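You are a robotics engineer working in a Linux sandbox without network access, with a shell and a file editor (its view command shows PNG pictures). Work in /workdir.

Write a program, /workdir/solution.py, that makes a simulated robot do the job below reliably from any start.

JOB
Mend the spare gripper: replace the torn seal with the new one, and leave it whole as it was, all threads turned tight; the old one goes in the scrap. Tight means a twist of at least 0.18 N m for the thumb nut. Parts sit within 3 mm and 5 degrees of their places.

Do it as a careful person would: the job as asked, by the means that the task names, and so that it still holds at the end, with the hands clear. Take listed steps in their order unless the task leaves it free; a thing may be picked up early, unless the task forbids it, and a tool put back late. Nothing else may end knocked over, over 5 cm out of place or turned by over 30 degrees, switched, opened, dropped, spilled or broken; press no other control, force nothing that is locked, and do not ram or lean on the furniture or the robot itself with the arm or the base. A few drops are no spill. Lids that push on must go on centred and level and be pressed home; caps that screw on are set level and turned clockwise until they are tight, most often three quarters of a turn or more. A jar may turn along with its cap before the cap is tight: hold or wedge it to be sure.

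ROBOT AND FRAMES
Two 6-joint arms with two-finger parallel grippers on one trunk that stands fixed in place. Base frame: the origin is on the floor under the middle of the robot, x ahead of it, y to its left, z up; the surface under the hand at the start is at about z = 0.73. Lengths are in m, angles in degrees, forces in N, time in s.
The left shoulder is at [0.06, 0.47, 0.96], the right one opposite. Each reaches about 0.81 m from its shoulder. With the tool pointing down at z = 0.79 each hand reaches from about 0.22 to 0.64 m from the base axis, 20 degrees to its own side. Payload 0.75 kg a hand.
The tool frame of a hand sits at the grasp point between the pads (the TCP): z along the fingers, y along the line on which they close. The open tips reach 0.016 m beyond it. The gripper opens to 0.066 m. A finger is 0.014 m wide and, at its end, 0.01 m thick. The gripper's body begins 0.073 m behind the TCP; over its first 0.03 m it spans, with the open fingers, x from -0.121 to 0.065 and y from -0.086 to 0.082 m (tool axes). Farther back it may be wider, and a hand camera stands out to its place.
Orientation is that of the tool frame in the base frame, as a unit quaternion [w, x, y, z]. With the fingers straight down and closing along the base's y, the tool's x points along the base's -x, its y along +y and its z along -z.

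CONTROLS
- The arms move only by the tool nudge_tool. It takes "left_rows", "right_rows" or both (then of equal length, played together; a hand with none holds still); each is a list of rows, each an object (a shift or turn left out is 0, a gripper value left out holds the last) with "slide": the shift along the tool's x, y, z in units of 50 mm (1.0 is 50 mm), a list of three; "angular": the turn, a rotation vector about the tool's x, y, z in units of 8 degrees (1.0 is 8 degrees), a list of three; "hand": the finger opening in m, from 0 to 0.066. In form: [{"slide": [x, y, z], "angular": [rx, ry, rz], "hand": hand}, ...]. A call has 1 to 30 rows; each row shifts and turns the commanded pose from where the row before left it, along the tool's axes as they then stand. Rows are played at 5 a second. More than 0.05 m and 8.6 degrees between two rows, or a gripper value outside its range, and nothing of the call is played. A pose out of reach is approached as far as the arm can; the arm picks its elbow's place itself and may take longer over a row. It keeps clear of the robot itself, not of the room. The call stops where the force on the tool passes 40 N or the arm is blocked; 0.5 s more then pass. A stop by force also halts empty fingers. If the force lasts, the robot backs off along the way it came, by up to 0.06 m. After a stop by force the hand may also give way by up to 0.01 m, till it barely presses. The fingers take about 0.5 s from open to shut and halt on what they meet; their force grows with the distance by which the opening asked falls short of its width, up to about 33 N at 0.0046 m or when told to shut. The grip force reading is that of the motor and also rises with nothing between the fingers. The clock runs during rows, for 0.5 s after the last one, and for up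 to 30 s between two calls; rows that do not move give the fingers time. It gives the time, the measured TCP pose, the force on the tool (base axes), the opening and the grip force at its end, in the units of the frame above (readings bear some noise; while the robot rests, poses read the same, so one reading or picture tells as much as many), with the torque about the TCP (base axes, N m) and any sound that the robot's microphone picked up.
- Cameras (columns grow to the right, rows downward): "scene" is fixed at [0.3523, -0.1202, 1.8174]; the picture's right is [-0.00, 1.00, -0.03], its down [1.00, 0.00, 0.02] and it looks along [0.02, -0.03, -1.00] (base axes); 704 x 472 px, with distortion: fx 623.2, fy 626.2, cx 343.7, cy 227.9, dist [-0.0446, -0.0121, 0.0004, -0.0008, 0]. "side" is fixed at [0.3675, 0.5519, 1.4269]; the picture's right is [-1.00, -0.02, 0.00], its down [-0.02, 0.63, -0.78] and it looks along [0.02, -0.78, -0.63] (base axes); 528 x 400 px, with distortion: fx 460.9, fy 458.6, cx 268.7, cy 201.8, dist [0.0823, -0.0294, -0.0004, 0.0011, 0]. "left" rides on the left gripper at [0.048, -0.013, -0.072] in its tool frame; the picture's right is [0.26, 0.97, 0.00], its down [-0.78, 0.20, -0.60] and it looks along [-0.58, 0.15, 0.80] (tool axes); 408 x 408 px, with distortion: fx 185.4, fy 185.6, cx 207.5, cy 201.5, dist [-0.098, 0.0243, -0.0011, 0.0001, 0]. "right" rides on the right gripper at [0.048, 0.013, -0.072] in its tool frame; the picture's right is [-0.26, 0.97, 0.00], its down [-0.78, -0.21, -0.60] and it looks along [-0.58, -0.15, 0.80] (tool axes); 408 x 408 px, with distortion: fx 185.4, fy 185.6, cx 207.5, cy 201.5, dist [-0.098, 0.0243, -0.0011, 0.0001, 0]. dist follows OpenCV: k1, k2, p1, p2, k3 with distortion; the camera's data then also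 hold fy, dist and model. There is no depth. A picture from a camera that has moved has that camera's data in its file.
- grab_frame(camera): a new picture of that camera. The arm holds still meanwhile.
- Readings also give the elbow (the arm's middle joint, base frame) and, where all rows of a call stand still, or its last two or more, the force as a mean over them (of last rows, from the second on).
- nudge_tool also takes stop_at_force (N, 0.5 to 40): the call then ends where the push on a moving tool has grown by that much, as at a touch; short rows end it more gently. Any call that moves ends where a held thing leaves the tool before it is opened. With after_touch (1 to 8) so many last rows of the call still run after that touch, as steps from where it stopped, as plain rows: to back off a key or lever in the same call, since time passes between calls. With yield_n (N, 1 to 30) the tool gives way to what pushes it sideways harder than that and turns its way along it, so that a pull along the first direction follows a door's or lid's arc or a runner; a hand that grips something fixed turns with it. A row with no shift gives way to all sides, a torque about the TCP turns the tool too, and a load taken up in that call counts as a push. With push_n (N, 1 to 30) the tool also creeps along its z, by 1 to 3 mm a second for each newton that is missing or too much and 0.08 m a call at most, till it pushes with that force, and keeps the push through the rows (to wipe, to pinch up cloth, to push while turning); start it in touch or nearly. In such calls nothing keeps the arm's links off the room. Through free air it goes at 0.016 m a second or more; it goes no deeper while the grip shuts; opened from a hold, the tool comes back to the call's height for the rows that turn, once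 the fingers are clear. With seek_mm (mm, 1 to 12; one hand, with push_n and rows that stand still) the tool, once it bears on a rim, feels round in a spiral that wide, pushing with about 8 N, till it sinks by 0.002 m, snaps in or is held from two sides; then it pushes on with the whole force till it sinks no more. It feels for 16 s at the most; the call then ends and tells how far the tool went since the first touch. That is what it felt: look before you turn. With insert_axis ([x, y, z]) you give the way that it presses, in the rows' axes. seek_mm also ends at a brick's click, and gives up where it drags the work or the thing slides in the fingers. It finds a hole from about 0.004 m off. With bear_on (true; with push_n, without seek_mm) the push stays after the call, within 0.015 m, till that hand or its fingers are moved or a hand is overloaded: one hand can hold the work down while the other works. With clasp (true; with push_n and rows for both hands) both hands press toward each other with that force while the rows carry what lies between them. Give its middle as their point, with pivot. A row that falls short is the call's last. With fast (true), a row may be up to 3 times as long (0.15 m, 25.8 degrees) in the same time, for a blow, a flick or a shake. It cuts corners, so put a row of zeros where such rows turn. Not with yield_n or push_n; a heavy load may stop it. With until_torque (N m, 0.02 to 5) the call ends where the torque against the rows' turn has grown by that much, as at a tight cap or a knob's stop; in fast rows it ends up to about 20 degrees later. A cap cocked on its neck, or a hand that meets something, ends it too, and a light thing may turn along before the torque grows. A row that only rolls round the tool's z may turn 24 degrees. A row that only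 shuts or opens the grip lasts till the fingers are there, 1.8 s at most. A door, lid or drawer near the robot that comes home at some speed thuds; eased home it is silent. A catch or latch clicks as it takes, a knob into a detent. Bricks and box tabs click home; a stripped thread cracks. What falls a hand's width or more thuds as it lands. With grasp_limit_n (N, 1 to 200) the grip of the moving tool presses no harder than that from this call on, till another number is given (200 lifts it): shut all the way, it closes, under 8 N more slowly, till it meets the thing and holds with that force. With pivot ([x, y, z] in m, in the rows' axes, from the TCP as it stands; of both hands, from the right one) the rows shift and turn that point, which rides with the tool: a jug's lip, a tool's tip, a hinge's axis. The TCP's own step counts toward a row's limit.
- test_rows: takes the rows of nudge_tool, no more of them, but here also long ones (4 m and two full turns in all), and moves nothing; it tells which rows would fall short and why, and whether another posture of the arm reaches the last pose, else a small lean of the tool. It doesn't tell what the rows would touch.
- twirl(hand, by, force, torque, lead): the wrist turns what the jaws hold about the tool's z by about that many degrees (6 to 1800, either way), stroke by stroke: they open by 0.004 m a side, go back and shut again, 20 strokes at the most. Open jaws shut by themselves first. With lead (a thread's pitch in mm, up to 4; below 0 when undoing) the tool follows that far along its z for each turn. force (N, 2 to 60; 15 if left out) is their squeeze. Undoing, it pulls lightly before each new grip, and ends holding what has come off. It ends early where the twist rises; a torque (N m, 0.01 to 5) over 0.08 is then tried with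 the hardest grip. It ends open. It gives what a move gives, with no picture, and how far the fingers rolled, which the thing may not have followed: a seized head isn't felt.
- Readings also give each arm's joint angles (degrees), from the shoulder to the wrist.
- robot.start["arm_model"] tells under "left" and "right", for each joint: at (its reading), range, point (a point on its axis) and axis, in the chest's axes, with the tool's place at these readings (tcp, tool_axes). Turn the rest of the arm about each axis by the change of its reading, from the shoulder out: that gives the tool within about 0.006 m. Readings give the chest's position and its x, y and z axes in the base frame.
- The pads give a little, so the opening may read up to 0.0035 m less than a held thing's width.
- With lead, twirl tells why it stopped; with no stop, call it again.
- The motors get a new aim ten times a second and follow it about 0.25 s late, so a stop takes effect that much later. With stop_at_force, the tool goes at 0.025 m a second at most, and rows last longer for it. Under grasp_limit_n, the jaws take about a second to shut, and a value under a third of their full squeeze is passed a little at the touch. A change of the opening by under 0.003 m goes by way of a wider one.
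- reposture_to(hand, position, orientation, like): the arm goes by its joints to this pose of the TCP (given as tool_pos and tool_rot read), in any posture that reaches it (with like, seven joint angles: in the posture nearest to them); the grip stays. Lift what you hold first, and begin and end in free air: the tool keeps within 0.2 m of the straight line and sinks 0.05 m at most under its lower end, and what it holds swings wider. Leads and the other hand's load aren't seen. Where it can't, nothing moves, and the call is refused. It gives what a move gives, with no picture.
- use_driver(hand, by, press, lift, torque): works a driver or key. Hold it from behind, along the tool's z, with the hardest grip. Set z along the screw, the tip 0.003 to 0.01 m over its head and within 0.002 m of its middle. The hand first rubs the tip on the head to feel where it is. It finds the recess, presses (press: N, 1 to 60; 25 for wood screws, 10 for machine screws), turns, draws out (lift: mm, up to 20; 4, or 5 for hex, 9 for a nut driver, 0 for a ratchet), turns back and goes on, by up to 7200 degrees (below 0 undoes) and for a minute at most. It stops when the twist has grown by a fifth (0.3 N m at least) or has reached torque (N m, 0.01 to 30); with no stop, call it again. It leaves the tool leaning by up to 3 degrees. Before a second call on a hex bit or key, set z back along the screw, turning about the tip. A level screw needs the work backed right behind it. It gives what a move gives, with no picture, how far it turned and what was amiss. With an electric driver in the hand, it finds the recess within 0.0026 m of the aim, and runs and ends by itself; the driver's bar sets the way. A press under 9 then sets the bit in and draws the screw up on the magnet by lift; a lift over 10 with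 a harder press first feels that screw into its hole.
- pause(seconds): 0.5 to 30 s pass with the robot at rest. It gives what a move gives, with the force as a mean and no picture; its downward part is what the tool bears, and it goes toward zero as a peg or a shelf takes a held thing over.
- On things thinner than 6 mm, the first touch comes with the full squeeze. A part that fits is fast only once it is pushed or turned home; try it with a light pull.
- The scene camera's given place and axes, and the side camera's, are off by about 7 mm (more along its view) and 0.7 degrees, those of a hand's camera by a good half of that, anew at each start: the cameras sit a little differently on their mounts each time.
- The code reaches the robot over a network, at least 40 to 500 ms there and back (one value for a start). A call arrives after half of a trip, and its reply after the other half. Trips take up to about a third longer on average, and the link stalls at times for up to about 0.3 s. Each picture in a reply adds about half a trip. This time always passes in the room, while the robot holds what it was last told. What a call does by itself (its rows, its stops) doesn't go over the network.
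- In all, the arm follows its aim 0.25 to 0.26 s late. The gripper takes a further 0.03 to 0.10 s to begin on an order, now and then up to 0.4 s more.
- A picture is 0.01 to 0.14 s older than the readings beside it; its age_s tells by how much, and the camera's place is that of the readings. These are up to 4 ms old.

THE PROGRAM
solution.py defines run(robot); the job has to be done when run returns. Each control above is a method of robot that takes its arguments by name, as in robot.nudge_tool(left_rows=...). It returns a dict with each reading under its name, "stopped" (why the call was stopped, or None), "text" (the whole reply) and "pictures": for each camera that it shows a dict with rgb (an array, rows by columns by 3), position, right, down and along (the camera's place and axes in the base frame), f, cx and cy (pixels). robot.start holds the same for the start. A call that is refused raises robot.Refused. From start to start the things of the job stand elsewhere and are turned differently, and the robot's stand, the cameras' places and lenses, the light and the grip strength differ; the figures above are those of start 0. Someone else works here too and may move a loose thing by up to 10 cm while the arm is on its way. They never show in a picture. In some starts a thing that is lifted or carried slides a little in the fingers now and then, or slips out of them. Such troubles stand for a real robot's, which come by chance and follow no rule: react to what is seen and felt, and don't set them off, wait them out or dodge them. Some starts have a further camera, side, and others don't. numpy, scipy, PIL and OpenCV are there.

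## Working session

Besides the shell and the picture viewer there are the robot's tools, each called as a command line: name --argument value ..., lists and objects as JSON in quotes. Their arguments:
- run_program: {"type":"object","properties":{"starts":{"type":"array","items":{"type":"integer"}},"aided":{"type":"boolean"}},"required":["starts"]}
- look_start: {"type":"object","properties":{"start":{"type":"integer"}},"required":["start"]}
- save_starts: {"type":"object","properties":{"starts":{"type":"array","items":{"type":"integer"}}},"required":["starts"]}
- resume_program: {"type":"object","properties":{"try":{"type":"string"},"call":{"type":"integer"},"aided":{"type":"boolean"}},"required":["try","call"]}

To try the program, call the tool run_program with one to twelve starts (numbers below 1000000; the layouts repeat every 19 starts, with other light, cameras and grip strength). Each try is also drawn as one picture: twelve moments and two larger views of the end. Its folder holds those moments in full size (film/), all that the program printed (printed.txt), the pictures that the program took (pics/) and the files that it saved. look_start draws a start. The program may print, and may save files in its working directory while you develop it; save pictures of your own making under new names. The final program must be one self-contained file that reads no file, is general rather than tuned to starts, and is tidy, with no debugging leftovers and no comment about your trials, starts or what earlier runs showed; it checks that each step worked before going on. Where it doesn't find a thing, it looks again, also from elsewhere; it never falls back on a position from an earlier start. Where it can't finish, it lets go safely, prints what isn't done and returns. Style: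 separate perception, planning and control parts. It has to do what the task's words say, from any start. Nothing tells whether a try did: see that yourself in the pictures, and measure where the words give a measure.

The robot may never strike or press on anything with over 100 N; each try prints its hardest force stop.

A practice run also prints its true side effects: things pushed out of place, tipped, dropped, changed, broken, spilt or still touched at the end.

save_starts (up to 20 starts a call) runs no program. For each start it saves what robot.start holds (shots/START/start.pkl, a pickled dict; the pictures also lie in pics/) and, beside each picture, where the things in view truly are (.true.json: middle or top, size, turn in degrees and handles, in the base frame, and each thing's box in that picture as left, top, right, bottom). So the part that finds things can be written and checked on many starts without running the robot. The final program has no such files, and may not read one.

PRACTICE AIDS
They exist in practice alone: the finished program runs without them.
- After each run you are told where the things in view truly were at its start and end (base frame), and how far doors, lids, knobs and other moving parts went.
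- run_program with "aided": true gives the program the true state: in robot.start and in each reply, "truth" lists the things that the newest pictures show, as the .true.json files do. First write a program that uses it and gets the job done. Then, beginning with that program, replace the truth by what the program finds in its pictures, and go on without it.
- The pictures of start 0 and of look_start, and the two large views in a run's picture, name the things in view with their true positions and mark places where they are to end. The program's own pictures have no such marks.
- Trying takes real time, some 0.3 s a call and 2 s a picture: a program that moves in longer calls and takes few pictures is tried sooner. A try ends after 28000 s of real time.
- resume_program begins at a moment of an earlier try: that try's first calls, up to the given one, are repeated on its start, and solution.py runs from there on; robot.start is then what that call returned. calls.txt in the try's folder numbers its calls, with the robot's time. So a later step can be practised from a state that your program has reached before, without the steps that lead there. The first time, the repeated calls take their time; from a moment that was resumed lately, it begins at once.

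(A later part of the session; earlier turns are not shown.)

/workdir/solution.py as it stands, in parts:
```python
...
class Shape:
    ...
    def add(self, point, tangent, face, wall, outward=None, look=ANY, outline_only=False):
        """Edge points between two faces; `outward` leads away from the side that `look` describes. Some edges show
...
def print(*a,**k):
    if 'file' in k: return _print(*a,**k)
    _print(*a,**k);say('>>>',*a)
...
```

View /workdir/tmp/m71.png

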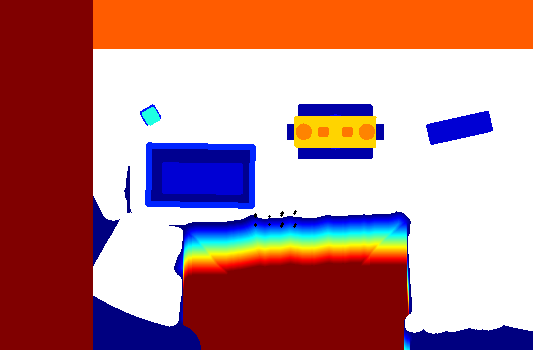

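View /workdir/runs/054_start12/film.png

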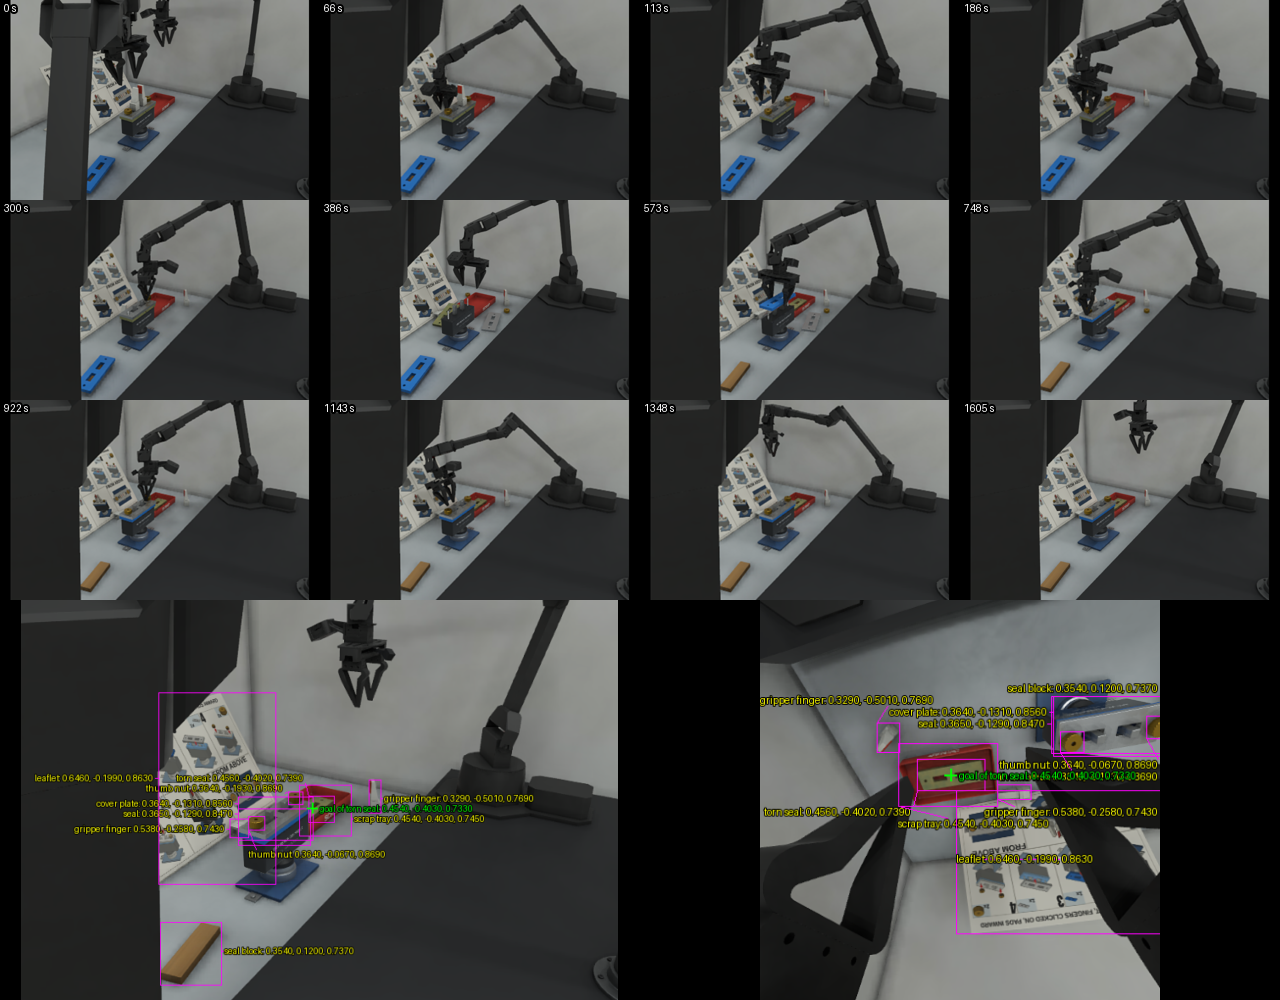

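```bash
cd /workdir && ./build.sh final && wc solution.py && python3 -m pyflakes solution.py 2>&1 | head; awk 'length>120' solution.py | wc -l; grep -nE "open\(|pickle|truth|TODO|debug|trial|start [0-9]|earlier|practice|imwrite|print\(" solution.py; cat src/a_geometry.py src/g_arm.py
```

```text
  2598  15922 128016 solution.py
python3.13: No module named pyflakes
0
2570:                print("trying again:", error)
2586:                print("while withdrawing:", error)
2595:        print("stopped:", error)
2598:        print(f"not done: {thing.name} to the {destination}")
"""Mends the spare gripper: takes it apart, scraps the torn seal, and builds it up again on the new one.

Perception fits models of the things' edges to the hand cameras' pictures and, with the spare gripper as a landmark,
keeps track of where the hands truly are. Planning picks grasps, places and routes on a height map of the bench.
Control moves the arms against their friction and holds the skills: take, set down, fit, screw and push. The job
brings one thing after another to its place, checks that it is there, and looks and plans anew if it is not.
"""

from functools import lru_cache, partial
from itertools import islice, product, takewhile

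import cv2
import numpy as np
from scipy.spatial import ConvexHull
from scipy.spatial.transform import Rotation

MM = 1e-3
DEG = np.pi / 180


# ----------------------------------------------------------------------------
# Geometry
# ----------------------------------------------------------------------------

def mm(*values):
    return np.array(values, float) * MM


def lattice(xs, ys, zs):
    return np.stack(np.meshgrid(xs, ys, zs, indexing="ij"), -1).reshape(-1, 3)


def box(half_x, half_y, z0, z1, centre=(0, 0)):
    return lattice((centre[0] - half_x, centre[0] + half_x), (centre[1] - half_y, centre[1] + half_y), (z0, z1))


def pose(position=(0, 0, 0), rotation=None):
    T = np.eye(4)
    T[:3, 3] = position
    if rotation is not None:
        T[:3, :3] = rotation
    return T


def rot(vector):
    return cv2.Rodrigues(np.array(vector, float))[0]


def rotvec(R):
    return Rotation.from_matrix(R).as_rotvec()


def shift(x=0.0, y=0.0, z=0.0):
    return pose((x, y, z))


def turn(x=0.0, y=0.0, z=0.0):
    return pose(rotation=rot((x, y, z)))


def inv(T):
    return pose(-T[:3, :3].T @ T[:3, 3], T[:3, :3].T)


def apply(T, points):
    return np.asarray(points) @ T[:3, :3].T + T[:3, 3]


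def step(twist):
    """The transform that shifts by twist[:3] and turns by twist[3:]."""
    return pose(twist[:3], rot(twist[3:]))


def gap(A, B):
    """The twist, in A's own axes, that leads from A to B."""
    D = inv(A) @ B
    return np.r_[D[:3, 3], rotvec(D[:3, :3])]


def skew(v):
    return np.array([[0, -v[2], v[1]], [v[2], 0, -v[0]], [-v[1], v[0], 0]])


def adjoint(T):
    """Maps a twist given in frame T to the frame that T is given in."""
    R = T[:3, :3]
    return np.block([[R, skew(T[:3, 3]) @ R], [np.zeros((3, 3)), R]])


def unit(v):
    v = np.asarray(v, float)
    return v / (np.linalg.norm(v, axis=-1, keepdims=True) + 1e-12)


def wrap(angle):
    return (angle + np.pi) % (2 * np.pi) - np.pi


def yaw_of(T):
    return np.arctan2(T[1, 0] - T[0, 1], T[0, 0] + T[1, 1])


def tilt_of(T):
    return np.arccos(np.clip(T[2, 2], -1, 1))


def upright(position, yaw=0.0):
    return pose(position, rot((0, 0, yaw)))


def spread(shift_mm, turn_deg):
    """A diagonal pose covariance from standard deviations."""
    return np.diag(np.r_[np.broadcast_to(shift_mm, 3) * MM, np.broadcast_to(turn_deg, 3) * DEG] ** 2)


FLIP = turn(y=np.pi)


# ----------------------------------------------------------------------------
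# Control: one arm
# ----------------------------------------------------------------------------

class Trouble(Exception):
    """A step did not work."""


class Slipped(Trouble):
    """The held thing has left the jaws."""


class Missing(Exception):
    """A thing is nowhere to be seen."""


def reading_pose(reply, side):
    w, x, y, z = reply[side + "_tool_rot"]
    return pose(reply[side + "_tool_pos"], Rotation.from_quat([x, y, z, w]).as_matrix())


class Friction:
    """Kalman filter over how far each joint's command must lie from its reading: by its sag, and by its play either
    way. The rows are relative, so it also finds by how much the robot's command has drifted from the one kept here."""

    PLAY = np.array([0.14, 0.55, 0.36, 0.15, 0.19, 0.18]) * DEG
    STRAY = np.array([0.08, 0.2, 0.18, 0.08, 0.12, 0.1]) * DEG
    WEIGHT = np.array([-1.15, -0.3, -0.4, 0.55]) * DEG

    def __init__(self, linkage):
        self.linkage = linkage
        self.state = np.r_[np.zeros(6), self.PLAY, self.WEIGHT]
        self.covariance = np.diag(np.r_[self.STRAY, 0.22 * self.PLAY, np.full(4, 0.2 * DEG), np.zeros(6)] ** 2)

    @staticmethod
    def slope(q, way):
        upper, fore = np.sin(q[1]), np.sin(q[1] + q[2])
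        weight = np.zeros((6, 4))
        weight[1], weight[2, 2] = (upper, fore, 0, way[1] * max(upper, 0)), fore
        return np.c_[np.eye(6), np.diag(way), weight]

    def aim(self, q, way=np.zeros(6)):
        """The command that brings the joints, each moving its way, to these angles, or with no way lets them rest."""
        return q + self.slope(q, way) @ self.state

    def doubt_command(self, q, angles):
        lever = self.linkage.jacobian(q, np.zeros(3)) * angles
        self.covariance[-6:, -6:] += lever @ lever.T

    def learn(self, q, way, short, travel):
        """Takes in how far each joint fell short of its aim after a move in free air; returns the command's drift."""
        keep = np.r_[np.full(6, np.exp(-0.1 - travel / (10 * DEG))), np.ones(16)]
        P = self.covariance * np.outer(keep, keep)
        P[:6, :6] += np.diag((1 - keep[:6] ** 2) * self.STRAY ** 2)
        moved = np.abs(way) == 1
        slope = np.c_[self.slope(q, way), -np.linalg.inv(self.linkage.jacobian(q, np.zeros(3)))][moved]
        doubt = slope @ P @ slope.T + np.eye(moved.sum()) * (0.06 * DEG) ** 2
        gain, limit = P @ slope.T @ np.linalg.inv(doubt), 3 * np.sqrt(np.diag(doubt))
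        state = np.r_[self.state, np.zeros(6)]
        state = keep * state + gain @ np.clip(short[moved] + slope @ (state - keep * state), -limit, limit)
        state[6:12] = np.clip(state[6:12], 0.5 * self.PLAY, 1.8 * self.PLAY)
        self.state, self.covariance = state[:-6], P - gain @ slope @ P
        return step(state[-6:])


class Arm:
    """Moves one hand to true poses in spite of its joints' offsets, sag and friction."""

    def __init__(self, robot, side, linkage, calibration):
        self.robot, self.side, self.linkage, self.calibration = robot, side, linkage, calibration
        self.reply = robot.start
        self.given_mount = inv(reading_pose(self.reply, side)) @ Picture(robot.start["pictures"][side]).reported
        self.mount = self.given_mount
        self.friction = Friction(linkage)
        self.command = linkage.tool(self.friction.aim(self.q))
        self.friction.doubt_command(self.q, 0.7 * DEG)
        self.held = None
        self.heard = ""
        self.sightings = 0

    @property
    def q(self):
        return self.linkage.angles(reading_pose(self.reply, self.side))

    @property
    def tool(self):
        return self.calibration.true_tool(self.side, self.q)

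    @property
    def width(self):
        return self.reply[self.side + "_gripper_width"]

    @property
    def force(self):
        return np.array(self.reply[self.side + "_wrist_force"])

    @property
    def twist(self):
        """The torque that resists a clockwise roll."""
        return -reading_pose(self.reply, self.side)[:3, 2] @ self.reply[self.side + "_moment"]

    def angles_for(self, T):
        return self.calibration.angles_for(self.side, T)

    def look(self):
        return View(self, self.robot.grab_frame(camera=self.side)["pictures"][self.side])

    def send(self, rows, **options):
        """Plays rows of (twist, opening); returns why the arm stopped early, if it did."""
        for first in range(0, len(rows), 30):
            batch, command = [], self.command
            for move, opening in rows[first:first + 30]:
                batch.append({"slide": (move[:3] / 0.05).tolist(), "angular": (move[3:] / (8 * DEG)).tolist()})
                if opening is not None:
                    batch[-1]["hand"] = float(opening)
                command = command @ step(move)
            self.reply = self.robot.nudge_tool(**{self.side + "_rows": batch}, **options)
            stopped = self.reply["stopped"]
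            if stopped:                                  # the robot then holds the arm about where it stands
                command = self.linkage.tool(0.2 * self.q + 0.8 * self.friction.aim(self.q))
            self.command = command
            self.friction.doubt_command(self.q, 1.5 * Friction.PLAY if stopped else 0.025 * DEG)
            self.heard += " " + str(self.reply.get("heard") or "")
            if self.held and (self.width < 6 * MM or "left the tool" in (stopped or "")):
                raise Slipped(f"the {self.held.thing.name} slipped out of the jaws")
            if stopped:
                return stopped
        return None

    def rows_to(self, aims, opening=None):
        """The rows that command these angles one after another."""
        rows, here = [], self.command
        for q in aims:
            target = self.linkage.tool(q)
            whole = gap(here, target)
            parts = int(np.ceil(max(np.linalg.norm(whole[:3]) / 0.048, np.linalg.norm(whole[3:]) / (8.4 * DEG), 1e-6)))
            for remaining in range(parts, 0, -1):
                move = gap(here, target) / remaining
                rows.append((move, None if rows else opening))
                here = here @ step(move)
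        return rows

    def follow(self, path, opening=None, free=True, **options):
        """Runs along a list of angles, leading each joint by its friction, and relaxes at the end."""
        start = here = self.q
        way, aims = np.zeros(6), []
        for q in path:
            way, here = np.clip(way + (q - here) / (0.05 * DEG), -1, 1), q
            aims.append(self.friction.aim(q, way))
        stopped = self.send(self.rows_to([*aims, aims[-1], aims[-1], self.friction.aim(here)], opening), **options)
        if free and not stopped:
            self.command = self.friction.learn(here, way, here - self.q, np.abs(here - start)[:3].max()) @ self.command
        return stopped

    def glide(self, *legs, **options):
        """Moves the tool along straight legs, each a pose and a pace per row, with eased corners and ends."""
        track = [self.tool]
        for T, pace in legs:
            track += trace(track[-1], T, self.angles_for, pace)
        return self.follow(eased(np.array([self.q, *map(self.angles_for, track[1:])])), **options)

    def relax(self, opening=None):
        """Takes the push off the hand where it stands, and then sets the jaws."""
        rows = self.rows_to([self.friction.aim(self.q)])
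        self.send(rows if opening is None else [*rows, (np.zeros(6), opening), (np.zeros(6), None)])

    def grip(self, opening):
        """Sets the jaws, a little higher up if their tips catch on what is under them; returns how wide they stand."""
        for _ in range(3):
            if not self.send([(np.zeros(6), opening), (np.zeros(6), None)]):
                return self.width
            self.sink(-1.5 * MM)
        raise Trouble(f"the {self.side} jaws are blocked")

    def roll(self, angle, rate=22 * DEG, **options):
        count = int(np.ceil(abs(angle) / rate))
        return self.send([(np.r_[np.zeros(5), angle / count], None)] * count, **options)

    def lever(self, point):
        """How a point of the tool moves, and the tool turns, with each joint."""
        return self.linkage.jacobian(self.q, apply(reading_pose(self.reply, self.side), point))

    def settle(self, T, point=(0, 0, 0), across=1.0 * MM, height=1.5 * MM, spin=1.0 * DEG, tries=3, free=True):
        """Brings a point of the tool to where it is with the tool at T, by the shoulder and the wrist if they can."""
        for left in range(tries, -1, -1):
            now = self.tool
            miss = np.r_[apply(T, point) - apply(now, point), rotvec(T[:3, :3] @ now[:3, :3].T)]
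            sideways, askew = np.linalg.norm(miss[:2]), np.linalg.norm(miss[3:5]) > 1.6 * DEG
            if sideways < across and abs(miss[2]) < height and abs(miss[5]) < spin and not askew:
                return True
            if not left:
                return False
            change = self.angles_for(T) - self.q
            if not askew and sideways < 3 * MM and abs(miss[2]) < 6 * MM:
                used = [True, True, abs(miss[2]) > 0.8 * height, abs(miss[5]) > 0.6 * spin]
                joints, axes = np.array([3, 4, 1, 5])[used], np.array([0, 1, 2, 5])[used]
                change = np.zeros(6)
                change[joints] = np.linalg.lstsq(self.lever(point)[np.ix_(axes, joints)], miss[axes], rcond=None)[0]
            if self.follow([self.q + change], free=free):
                return False

    def lifted(self, T, height):
        """The pose from which the shoulder alone lowers the tool by that height to T."""
        q = self.angles_for(T)
        q[1] += height / self.linkage.jacobian(q)[2, 1]
        return self.calibration.true_tool(self.side, q)

    def sink(self, depth):
        """Lowers the tool by the shoulder alone, so that the other joints' friction cannot bend its way."""
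        change = np.eye(6)[1] * -depth / self.lever(np.zeros(3))[2, 1]
        return self.follow([self.q + part * change for part in (0.25, 0.5, 0.75, 1)], free=False)

    def stir(self, depth, point, centre, radius):
        """Bears down like sink while the wrist leads a point of the tool in a spiral round a centre nearby."""
        lever = self.lever(point)
        down = np.eye(6)[1] * -depth / lever[2, 1]
        sideways = np.eye(6)[:, 3:5] @ np.linalg.inv(lever[:2, 3:5])
        spiral = [radius * np.sin(angle) * rot((0, 0, 6 * angle))[:2, 0] for angle in np.linspace(0, np.pi, 22)]
        return self.follow([self.q + down + sideways @ (centre + offset) for offset in spiral], free=False)
```

```bash
cd /workdir && cat src/d_zeyes.py src/d_calibration.py
```

```text
# ----------------------------------------------------------------------------
# Perception: reading the hands' pictures
# ----------------------------------------------------------------------------

class View:
    """A hand camera's picture, with the arm's angles and the jaws that stand in its way."""

    def __init__(self, arm, data):
        self.arm, self.picture = arm, Picture(data)
        self.q = arm.linkage.angles(self.picture.reported @ inv(arm.given_mount))
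        self.jaws = jaws_shape(arm.width)

    @property
    def camera(self):
        return self.arm.calibration.true_tool(self.arm.side, self.q) @ self.arm.mount

    def top(self, level, low=MAP_LOW, high=MAP_HIGH):
        return TopView(self.picture, self.camera, level, low, high)

    def edge_on(self, T):
        """Whether a slab at this pose would show so little of its face that any straight edge could pass for it."""
        return abs(unit(T[:3, 3] - self.camera[:3, 3]) @ T[:3, 2]) < np.sin(17 * DEG)

    def hand(self, with_load=True):
        """What of the hand and its load is in the way, for fit_shape."""
        tool, held = inv(self.arm.mount), self.arm.held
        load = [(held.thing.kind.shape, tool @ held.T, 2 * MM)] if held and with_load else []
        return [(self.jaws, tool, 1.5 * MM), *load]


def refit(picture, shape, T, covariance, blockers, rounds=2):
    """Fits a shape in rounds of shrinking doubt."""
    fit = None
    for k in range(rounds):
        fit = fit_shape(picture, shape, T, covariance / 3 ** k, blockers)
        if fit is None:
            return None
        T = fit.T
    return fit


def about(point, covariance):
    """A pose covariance whose turns are about a point."""
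    return adjoint(shift(*point)) @ covariance @ adjoint(shift(*point)).T


def fit_mount(arm, views):
    """Where the hand's camera truly sits, from the outline of the jaws in its pictures."""
    given = inv(arm.given_mount)
    covariance = adjoint(arm.given_mount) @ spread((3, 3, 6), 0.3) @ adjoint(arm.given_mount).T
    twists = []
    for view in views:
        rough = [fit_shape(view.picture, view.jaws, shift(*offset) @ given, covariance / 2)
                 for offset in lattice(mm(-3.5, 3.5), mm(-3.5, 3.5), mm(-14, -7, 0, 7, 14))]
        fit = max((polish(view.picture, view.jaws, fit.T, given, np.linalg.inv(covariance), ()) for fit in rough),
                  key=lambda fit: fit.score)
        if fit.match > 0.8:
            twists.append(gap(given, fit.T))
    return inv(given @ step(np.mean(twists, 0))) if twists else arm.given_mount


def tiles_round(centre, radius, level, half=40 * MM):
    steps = np.arange(-np.ceil(radius / half / 2 - 0.5), radius / half / 2 + 0.5) * 2 * half
    return [((centre[0] + x, centre[1] + y, level), half) for x in steps for y in steps
            if np.hypot(x, y) < radius + half and MAP_LOW[0] + 0.05 < centre[0] + x < MAP_HIGH[0]]


def coloured_tiles(top, tiles, colour, height, reach):
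    """The tiles near which the picture has the colour, for something that high over them."""
    pixels = np.argwhere(colour(top.lab) & top.valid)[::3, ::-1]
    kept = []
    for centre, half in tiles:
        middle = apply(inv(top.camera), np.add(centre, (0, 0, height)))
        size = (half + reach) * top.K[0, 0] / max(middle[2], 0.02)
        if np.sum(np.abs(pixels - top.project(middle)).max(1) < size) > 6:
            kept.append((centre, half))
    return kept


def distinct(poses, middle, count):
    """The first few poses that differ from each other."""
    kept = []
    for T in poses:
        if len(kept) < count and all(np.linalg.norm(apply(T, middle) - apply(other, middle)) > 12 * MM or
                                     np.abs(np.abs(np.diag(T.T @ other)[:3]) - 1).max() > 0.05 or
                                     T[:3, 2] @ other[:3, 2] < 0 for other in kept):
            kept.append(T)
    return kept


class Eyes:
    """Keeps the bench and the arms' calibration up to date from the hands' pictures."""

    GOOD, SURE, CLEAR, FEWEST = 0.6, 0.7, 0.8, 18

    def __init__(self, bench):
        self.bench, self.calibration = bench, bench.calibration
        self.found_stand = False

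    def sight_stand(self, view):
        """Takes the spare gripper as a landmark, if the picture shows it well."""
        arm, shape = view.arm, self.bench.assembly()
        if not arm.sightings:
            fit = self.sweep_for_stand(view, shape)
        else:
            T, covariance = self.calibration.expect(arm.side, view.q, arm.mount)
            fit = refit(view.picture, shape, T, covariance, view.hand(), 1 + (arm.sightings < 4))
        if fit is None or fit.match < self.GOOD or fit.count < (70 if arm.sightings else 200):
            return False
        if not self.found_stand:
            T = view.camera @ fit.T
            self.calibration.place_stand(upright((*T[:2, 3], TABLE), yaw_of(T)))
            self.found_stand = True
        self.calibration.update(arm.side, view.q, arm.mount, fit)
        arm.sightings += 1
        return True

    def sweep_for_stand(self, view, shape):
        if self.found_stand:
            tiles = tiles_round(self.bench.stand[:2, 3], 0.08, TABLE)
            yaws = yaw_of(self.bench.stand) + np.arange(-12, 13, 6) * DEG
        else:
            tiles, yaws = tiles_round(view.camera[:2, 3], 0.36, TABLE), np.arange(-90, 90, 6) * DEG
        top = view.top(TABLE)
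        tiles = coloured_tiles(top, tiles, is_brass if self.bench.nuts[0].seated else is_pale, PLATE_TOP, STUD_Y)
        poses = sweep(top, shape, [turn(z=yaw) for yaw in yaws], tiles, 3 * MM)
        covariance = about((0, 0, PLATE_TOP), spread((7, 7, 12), 4))
        fits = [refit(view.picture, shape, inv(view.camera) @ T, covariance, view.hand())
                for T in distinct(poses, (0, 0, 0), 4)]
        return max(filter(None, fits), key=lambda fit: fit.score, default=None)

    def blockers(self, view, thing):
        stand = inv(view.camera) @ self.bench.stand
        others = [(other.kind.shape, stand @ other.loose, -1 * MM) for other in self.bench.things
                  if other is not thing and other.loose is not None and other.kind is not TRAY]
        return [*view.hand(), (self.bench.assembly(thing), stand, -1 * MM), *others]

    def shows(self, view, thing):
        """Whether enough of a thing would be in sight to tell that it is where it is thought to be."""
        T = inv(view.camera) @ self.bench.where(thing)
        return Outline(view.picture, thing.kind.shape, T, self.blockers(view, thing)).weight.sum() > 1.2 * self.FEWEST

    def believable(self, view, kind, fit, blockers, fewest, match):
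        """Whether enough of a thing's edges were found, and its colour lies between them. A nut may mirror the tray."""
        if fit is None or fit.match < match or fit.count < fewest:
            return False
        seen = apply(fit.T, kind.skin)
        seen = seen[view.picture.inside(view.picture.project(seen))]
        for shape, place, margin in blockers:
            seen = seen[~shape.hides(inv(place)[:3, 3], apply(inv(place), seen), margin)]
        if len(seen) < 2:
            return False
        lab = view.picture.sample(view.picture.lab, view.picture.project(seen))
        mirrored = 0.9 * is_red(lab).mean() * (kind is NUT)
        return kind.colour(lab).mean() > kind.share * (1 - mirrored)

    def best_of(self, view, thing, poses, covariance, fewest=FEWEST, match=GOOD):
        """The thing's pose, fitted from whichever of the poses the picture bears out best, or None."""
        blockers, kind = self.blockers(view, thing), thing.kind
        fits = [refit(view.picture, kind.shape, inv(view.camera) @ T, about(kind.middle, covariance), blockers)
                for T in poses]
        fits = [fit for fit in fits if self.believable(view, kind, fit, blockers, fewest, match) and
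                not self.bench.taken(thing, view.camera @ fit.T)]
        if not fits:
            return None
        T = tidied(kind, view.camera @ max(fits, key=lambda fit: fit.score).T)
        return T if kind.slab else self.rested(view, thing, T)

    def rested(self, view, thing, T):
        """A small thing's bearing is seen better than its distance: moves it along the sight on to what it lies on."""
        bench, kind = self.bench, thing.kind
        sight, lowest = apply(T, kind.middle) - view.camera[:3, 3], apply(T, kind.hull)[:, 2].min()
        doubt = (25 if kind is NUT else 10) * MM
        slant = sight[:2] / sight[2] * min(1.0, (np.linalg.norm(sight) * sight[2] / 0.007) ** 2)

        def at(level):
            return shift(*slant * (level - lowest), level - lowest) @ T if abs(level - lowest) < doubt else T

        moved = at((bench.stand @ bench.seat_of(thing))[2, 3])
        if bench.sits(thing, moved):
            return moved
        moved = T
        for _ in range(2):
            moved = at(bench.ground((*apply(moved, kind.middle)[:2], lowest + doubt / 2), thing))
        return moved

    def locate(self, view, thing):
        """The pose of a thing that lies within a few millimetres of where it is thought to be, or None."""
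        T = self.bench.where(thing)
        from_above = unit(view.camera[:3, 3] - T[:3, 3])[2] > 0.5
        poses = [T, T @ NUT_REVERSED] if thing.kind is NUT and not thing.seated and from_above else [T]
        return self.best_of(view, thing, poses, spread(4, (1.5, 1.5, 4)))

    def verify(self, view, thing):
        """Notes where exactly a thing lies; false if the view shows that it is not about where it was, unless it has
        just been found again where it had been missed."""
        if self.bench.height_of(thing) > BODY_UNDER:
            self.sight_stand(view)
        if thing.fast:
            return True
        T, found_again, thing.found_again = self.locate(view, thing), thing.found_again, False
        if T is not None:
            self.bench.note(thing, T)
        elif self.shows(view, thing) and not found_again:
            self.bench.lose(thing, self.bench.where(thing)[:3, 3])
            return False
        return True

    def search(self, view, thing, centre, radius, leaning=False, match=GOOD):
        """The pose of a thing that lies anywhere within the radius, on the table or on the spare gripper, or None."""
        bench, kind = self.bench, thing.kind
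        reach = radius + 0.22
        top = view.top(bench.level, np.maximum(centre[:2] - reach, MAP_LOW - 0.1), centre[:2] + reach)
        tiles = tiles_round(centre, radius, bench.level + (7 * MM if kind is NEW_SEAL else 0))
        if thing.last_seen is not None and kind is not TRAY:
            heights = [POST_TOP] if kind.slab else [PLATE_TOP]
            tiles += [(apply(bench.stand, (0, y, z)), 36 * MM) for y in (-40 * MM, 40 * MM) for z in heights]
        tiles = coloured_tiles(top, tiles, kind.colour, 10 * MM, 10 * MM)
        poses = [] if thing.seat is None else [bench.stand @ bench.seat_of(thing)]
        for rest in kind.rests + (kind.leans if leaning else []):
            turns = kind.turned(rest)
            found = (T for T in sweep(top, kind.shape, turns, tiles, 3 * MM)
                     if not bench.taken(thing, T) and not (kind.slab and view.edge_on(T)))
            for T in distinct(found, kind.middle, 4 if rest is kind.rests[0] else 2):
                spot = apply(T, kind.middle) - apply(rest, kind.middle)
                poses += [shift(*spot) @ turned for turned in turns] if kind is NUT else [T]
        fewest = 20 if kind is NUT else min(0.2 * len(kind.shape.point), 70)
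        return self.best_of(view, thing, poses, spread((4, 4, 7), 8 if leaning else (2, 2, 4)), fewest,
                            match if kind.slab else self.SURE)

    def sight_tray(self, view):
        """Notes more exactly where the tray stands, if the picture was taken near it."""
        tray = self.bench.tray
        T = self.bench.where(tray)
        if T is not None and np.linalg.norm((view.camera - T)[:2, 3]) < 0.2:
            T = self.search(view, tray, T[:3, 3], 0.03, match=self.CLEAR)
            if T is not None:
                self.bench.note(tray, T)

    def check_hold(self, view):
        """Finds how the held thing sits between the jaws."""
        arm, hold = view.arm, view.arm.held
        kind = hold.thing.kind
        for covariance in (spread((1.5, 1.5, 3), 1.5), spread((4, 4, 6), 7)):
            fit = refit(view.picture, kind.shape, inv(arm.mount) @ hold.T, covariance, view.hand(False), 1)
            if fit and fit.match > self.GOOD:
                T = arm.mount @ fit.T
                straight = kind is NUT and T[:3, 2] @ hold.T[:3, 2] > np.cos(5 * DEG)
                hold.T = pose(T[:3, 3], hold.T[:3, :3]) if straight else T
                return True
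        return False


def tidied(kind, T):
    """The pose set upright if it nearly is. A nut may also lie flat or on its rim, and has its x level."""
    R, axis = T[:3, :3], T[:3, 2]
    if kind is NUT:
        plumb, level = abs(axis[2]) > np.cos(24 * DEG), abs(axis[2]) < np.sin(24 * DEG)
        axis = unit(axis * (not plumb, not plumb, not level))
        across = np.array([1.0, 0, 0]) if plumb else unit(np.cross((0, 0, 1), axis))
        R = np.c_[across, np.cross(axis, across), axis]
    elif tilt_of(T) < (2 if kind.slab else 14) * DEG or kind is TRAY:
        R = rot((0, 0, yaw_of(T)))
    return pose(apply(T, kind.middle) - R @ kind.middle, R)


# ----------------------------------------------------------------------------
# Perception: where the hands truly are
# ----------------------------------------------------------------------------

class Calibration:
    """Kalman filter over each arm's joint offsets and local error, and the place of the spare gripper."""

    BLOCK = {"left": 0, "right": 12}
    STAND = slice(24, 28)
    LOCAL = spread(1.0, 0.22)
    JITTER = spread(0.35, 0.06)

    def __init__(self, linkages, angles):
        self.linkages = linkages
        self.state = np.zeros(28)
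        self.covariance = np.eye(28)
        self.anchor = {}
        for side, first in self.BLOCK.items():
            lever = linkages[side].jacobian(angles[side])[:3]
            information = np.eye(6) / (2.5 * DEG) ** 2 + lever.T @ lever / (10 * MM) ** 2
            self.covariance[first:first + 6, first:first + 6] = np.linalg.inv(information)
            self.covariance[first + 6:first + 12, first + 6:first + 12] = self.LOCAL
            self.anchor[side] = linkages[side].tool(angles[side])

    def place_stand(self, T):
        self.state[self.STAND] = *T[:3, 3], yaw_of(T)
        self.covariance[self.STAND, :] = self.covariance[:, self.STAND] = 0
        self.covariance[self.STAND, self.STAND] = np.diag([0.05, 0.05, 0.005, 10 * DEG]) ** 2

    def stand(self, state=None):
        x, y, z, yaw = (self.state if state is None else state)[self.STAND]
        return upright((x, y, z), yaw)

    def offsets(self, side):
        return self.state[self.BLOCK[side]:][:6]

    def _local(self, side, read, state):
        """The local error, which fades with the distance from where it was seen."""
        away = gap(self.anchor[side], read)
        keep = np.exp(-np.linalg.norm(away[:3]) / 0.25 - np.linalg.norm(away[3:]) / (150 * DEG))
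        return keep, keep * state[self.BLOCK[side] + 6:][:6]

    def true_tool(self, side, q, state=None):
        state = self.state if state is None else state
        linkage = self.linkages[side]
        T = linkage.tool(q + state[self.BLOCK[side]:][:6])
        _, local = self._local(side, linkage.tool(q), state)
        return pose(T[:3, 3] + local[:3], rot(local[3:]) @ T[:3, :3])

    def angles_for(self, side, T):
        """The angles that the motors read when the tool truly is at T."""
        linkage, offsets = self.linkages[side], self.offsets(side)
        _, local = self._local(side, linkage.tool(linkage.angles(T) - offsets), self.state)
        return linkage.angles(pose(T[:3, 3] - local[:3], rot(-local[3:]) @ T[:3, :3])) - offsets

    def move_anchor(self, side, q):
        read = self.linkages[side].tool(q)
        keep, local = self._local(side, read, self.state)
        part = slice(self.BLOCK[side] + 6, self.BLOCK[side] + 12)
        self.state[part] = local
        self.covariance[part, :] *= keep
        self.covariance[:, part] *= keep
        self.covariance[part, part] += (1 - keep ** 2) * self.LOCAL
        self.anchor[side] = read

    def _linearise(self, side, q, mount, state):
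        def seen(values):
            return inv(self.true_tool(side, q, values) @ mount) @ self.stand(values)
        T = seen(state)
        slope = np.zeros((6, 28))
        for k in [*range(self.BLOCK[side], self.BLOCK[side] + 12), *range(24, 28)]:
            slope[:, k] = gap(T, seen(state + 1e-4 * np.eye(28)[k])) / 1e-4
        carry = adjoint(inv(mount @ T))
        return T, slope, carry @ self.JITTER @ carry.T

    def expect(self, side, q, mount):
        """The spare gripper's expected pose in a hand camera's frame, and its covariance."""
        self.move_anchor(side, q)
        T, slope, jitter = self._linearise(side, q, mount, self.state)
        return T, slope @ self.covariance @ slope.T + jitter

    def update(self, side, q, mount, fit):
        self.move_anchor(side, q)
        state = self.state.copy()
        noise = np.linalg.inv(fit.information + np.linalg.inv(spread(200, 60)))
        for _ in range(3):
            T, slope, jitter = self._linearise(side, q, mount, state)
            gain = self.covariance @ slope.T @ np.linalg.inv(slope @ self.covariance @ slope.T + jitter + noise)
            state = self.state + gain @ (gap(T, fit.T) + slope @ (state - self.state))
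        self.state = state
        self.covariance -= gain @ slope @ self.covariance
        self.covariance = (self.covariance + self.covariance.T) / 2
```

```bash
cd /workdir && python3 - <<'E'
import ast,re,collections
s=open('solution.py').read();t=ast.parse(s)
names=collections.Counter(re.findall(r'[A-Za-z_][A-Za-z_0-9]*',s))
defs=set()
for n in ast.walk(t):
    if isinstance(n,(ast.FunctionDef,ast.ClassDef)): defs.add(n.name)
    if isinstance(n,ast.Name) and isinstance(n.ctx,ast.Store): defs.add(n.id)
    if isinstance(n,ast.Attribute) and isinstance(n.ctx,ast.Store): defs.add(n.attr)
    if isinstance(n,ast.alias): defs.add(n.asname or n.name)
    if isinstance(n,ast.arg): defs.add(n.arg)
print('used once:',sorted(d for d in defs if names[d]<2))
E
cp solution.py tmp/solution_055.py
```

```text
used once: []
```

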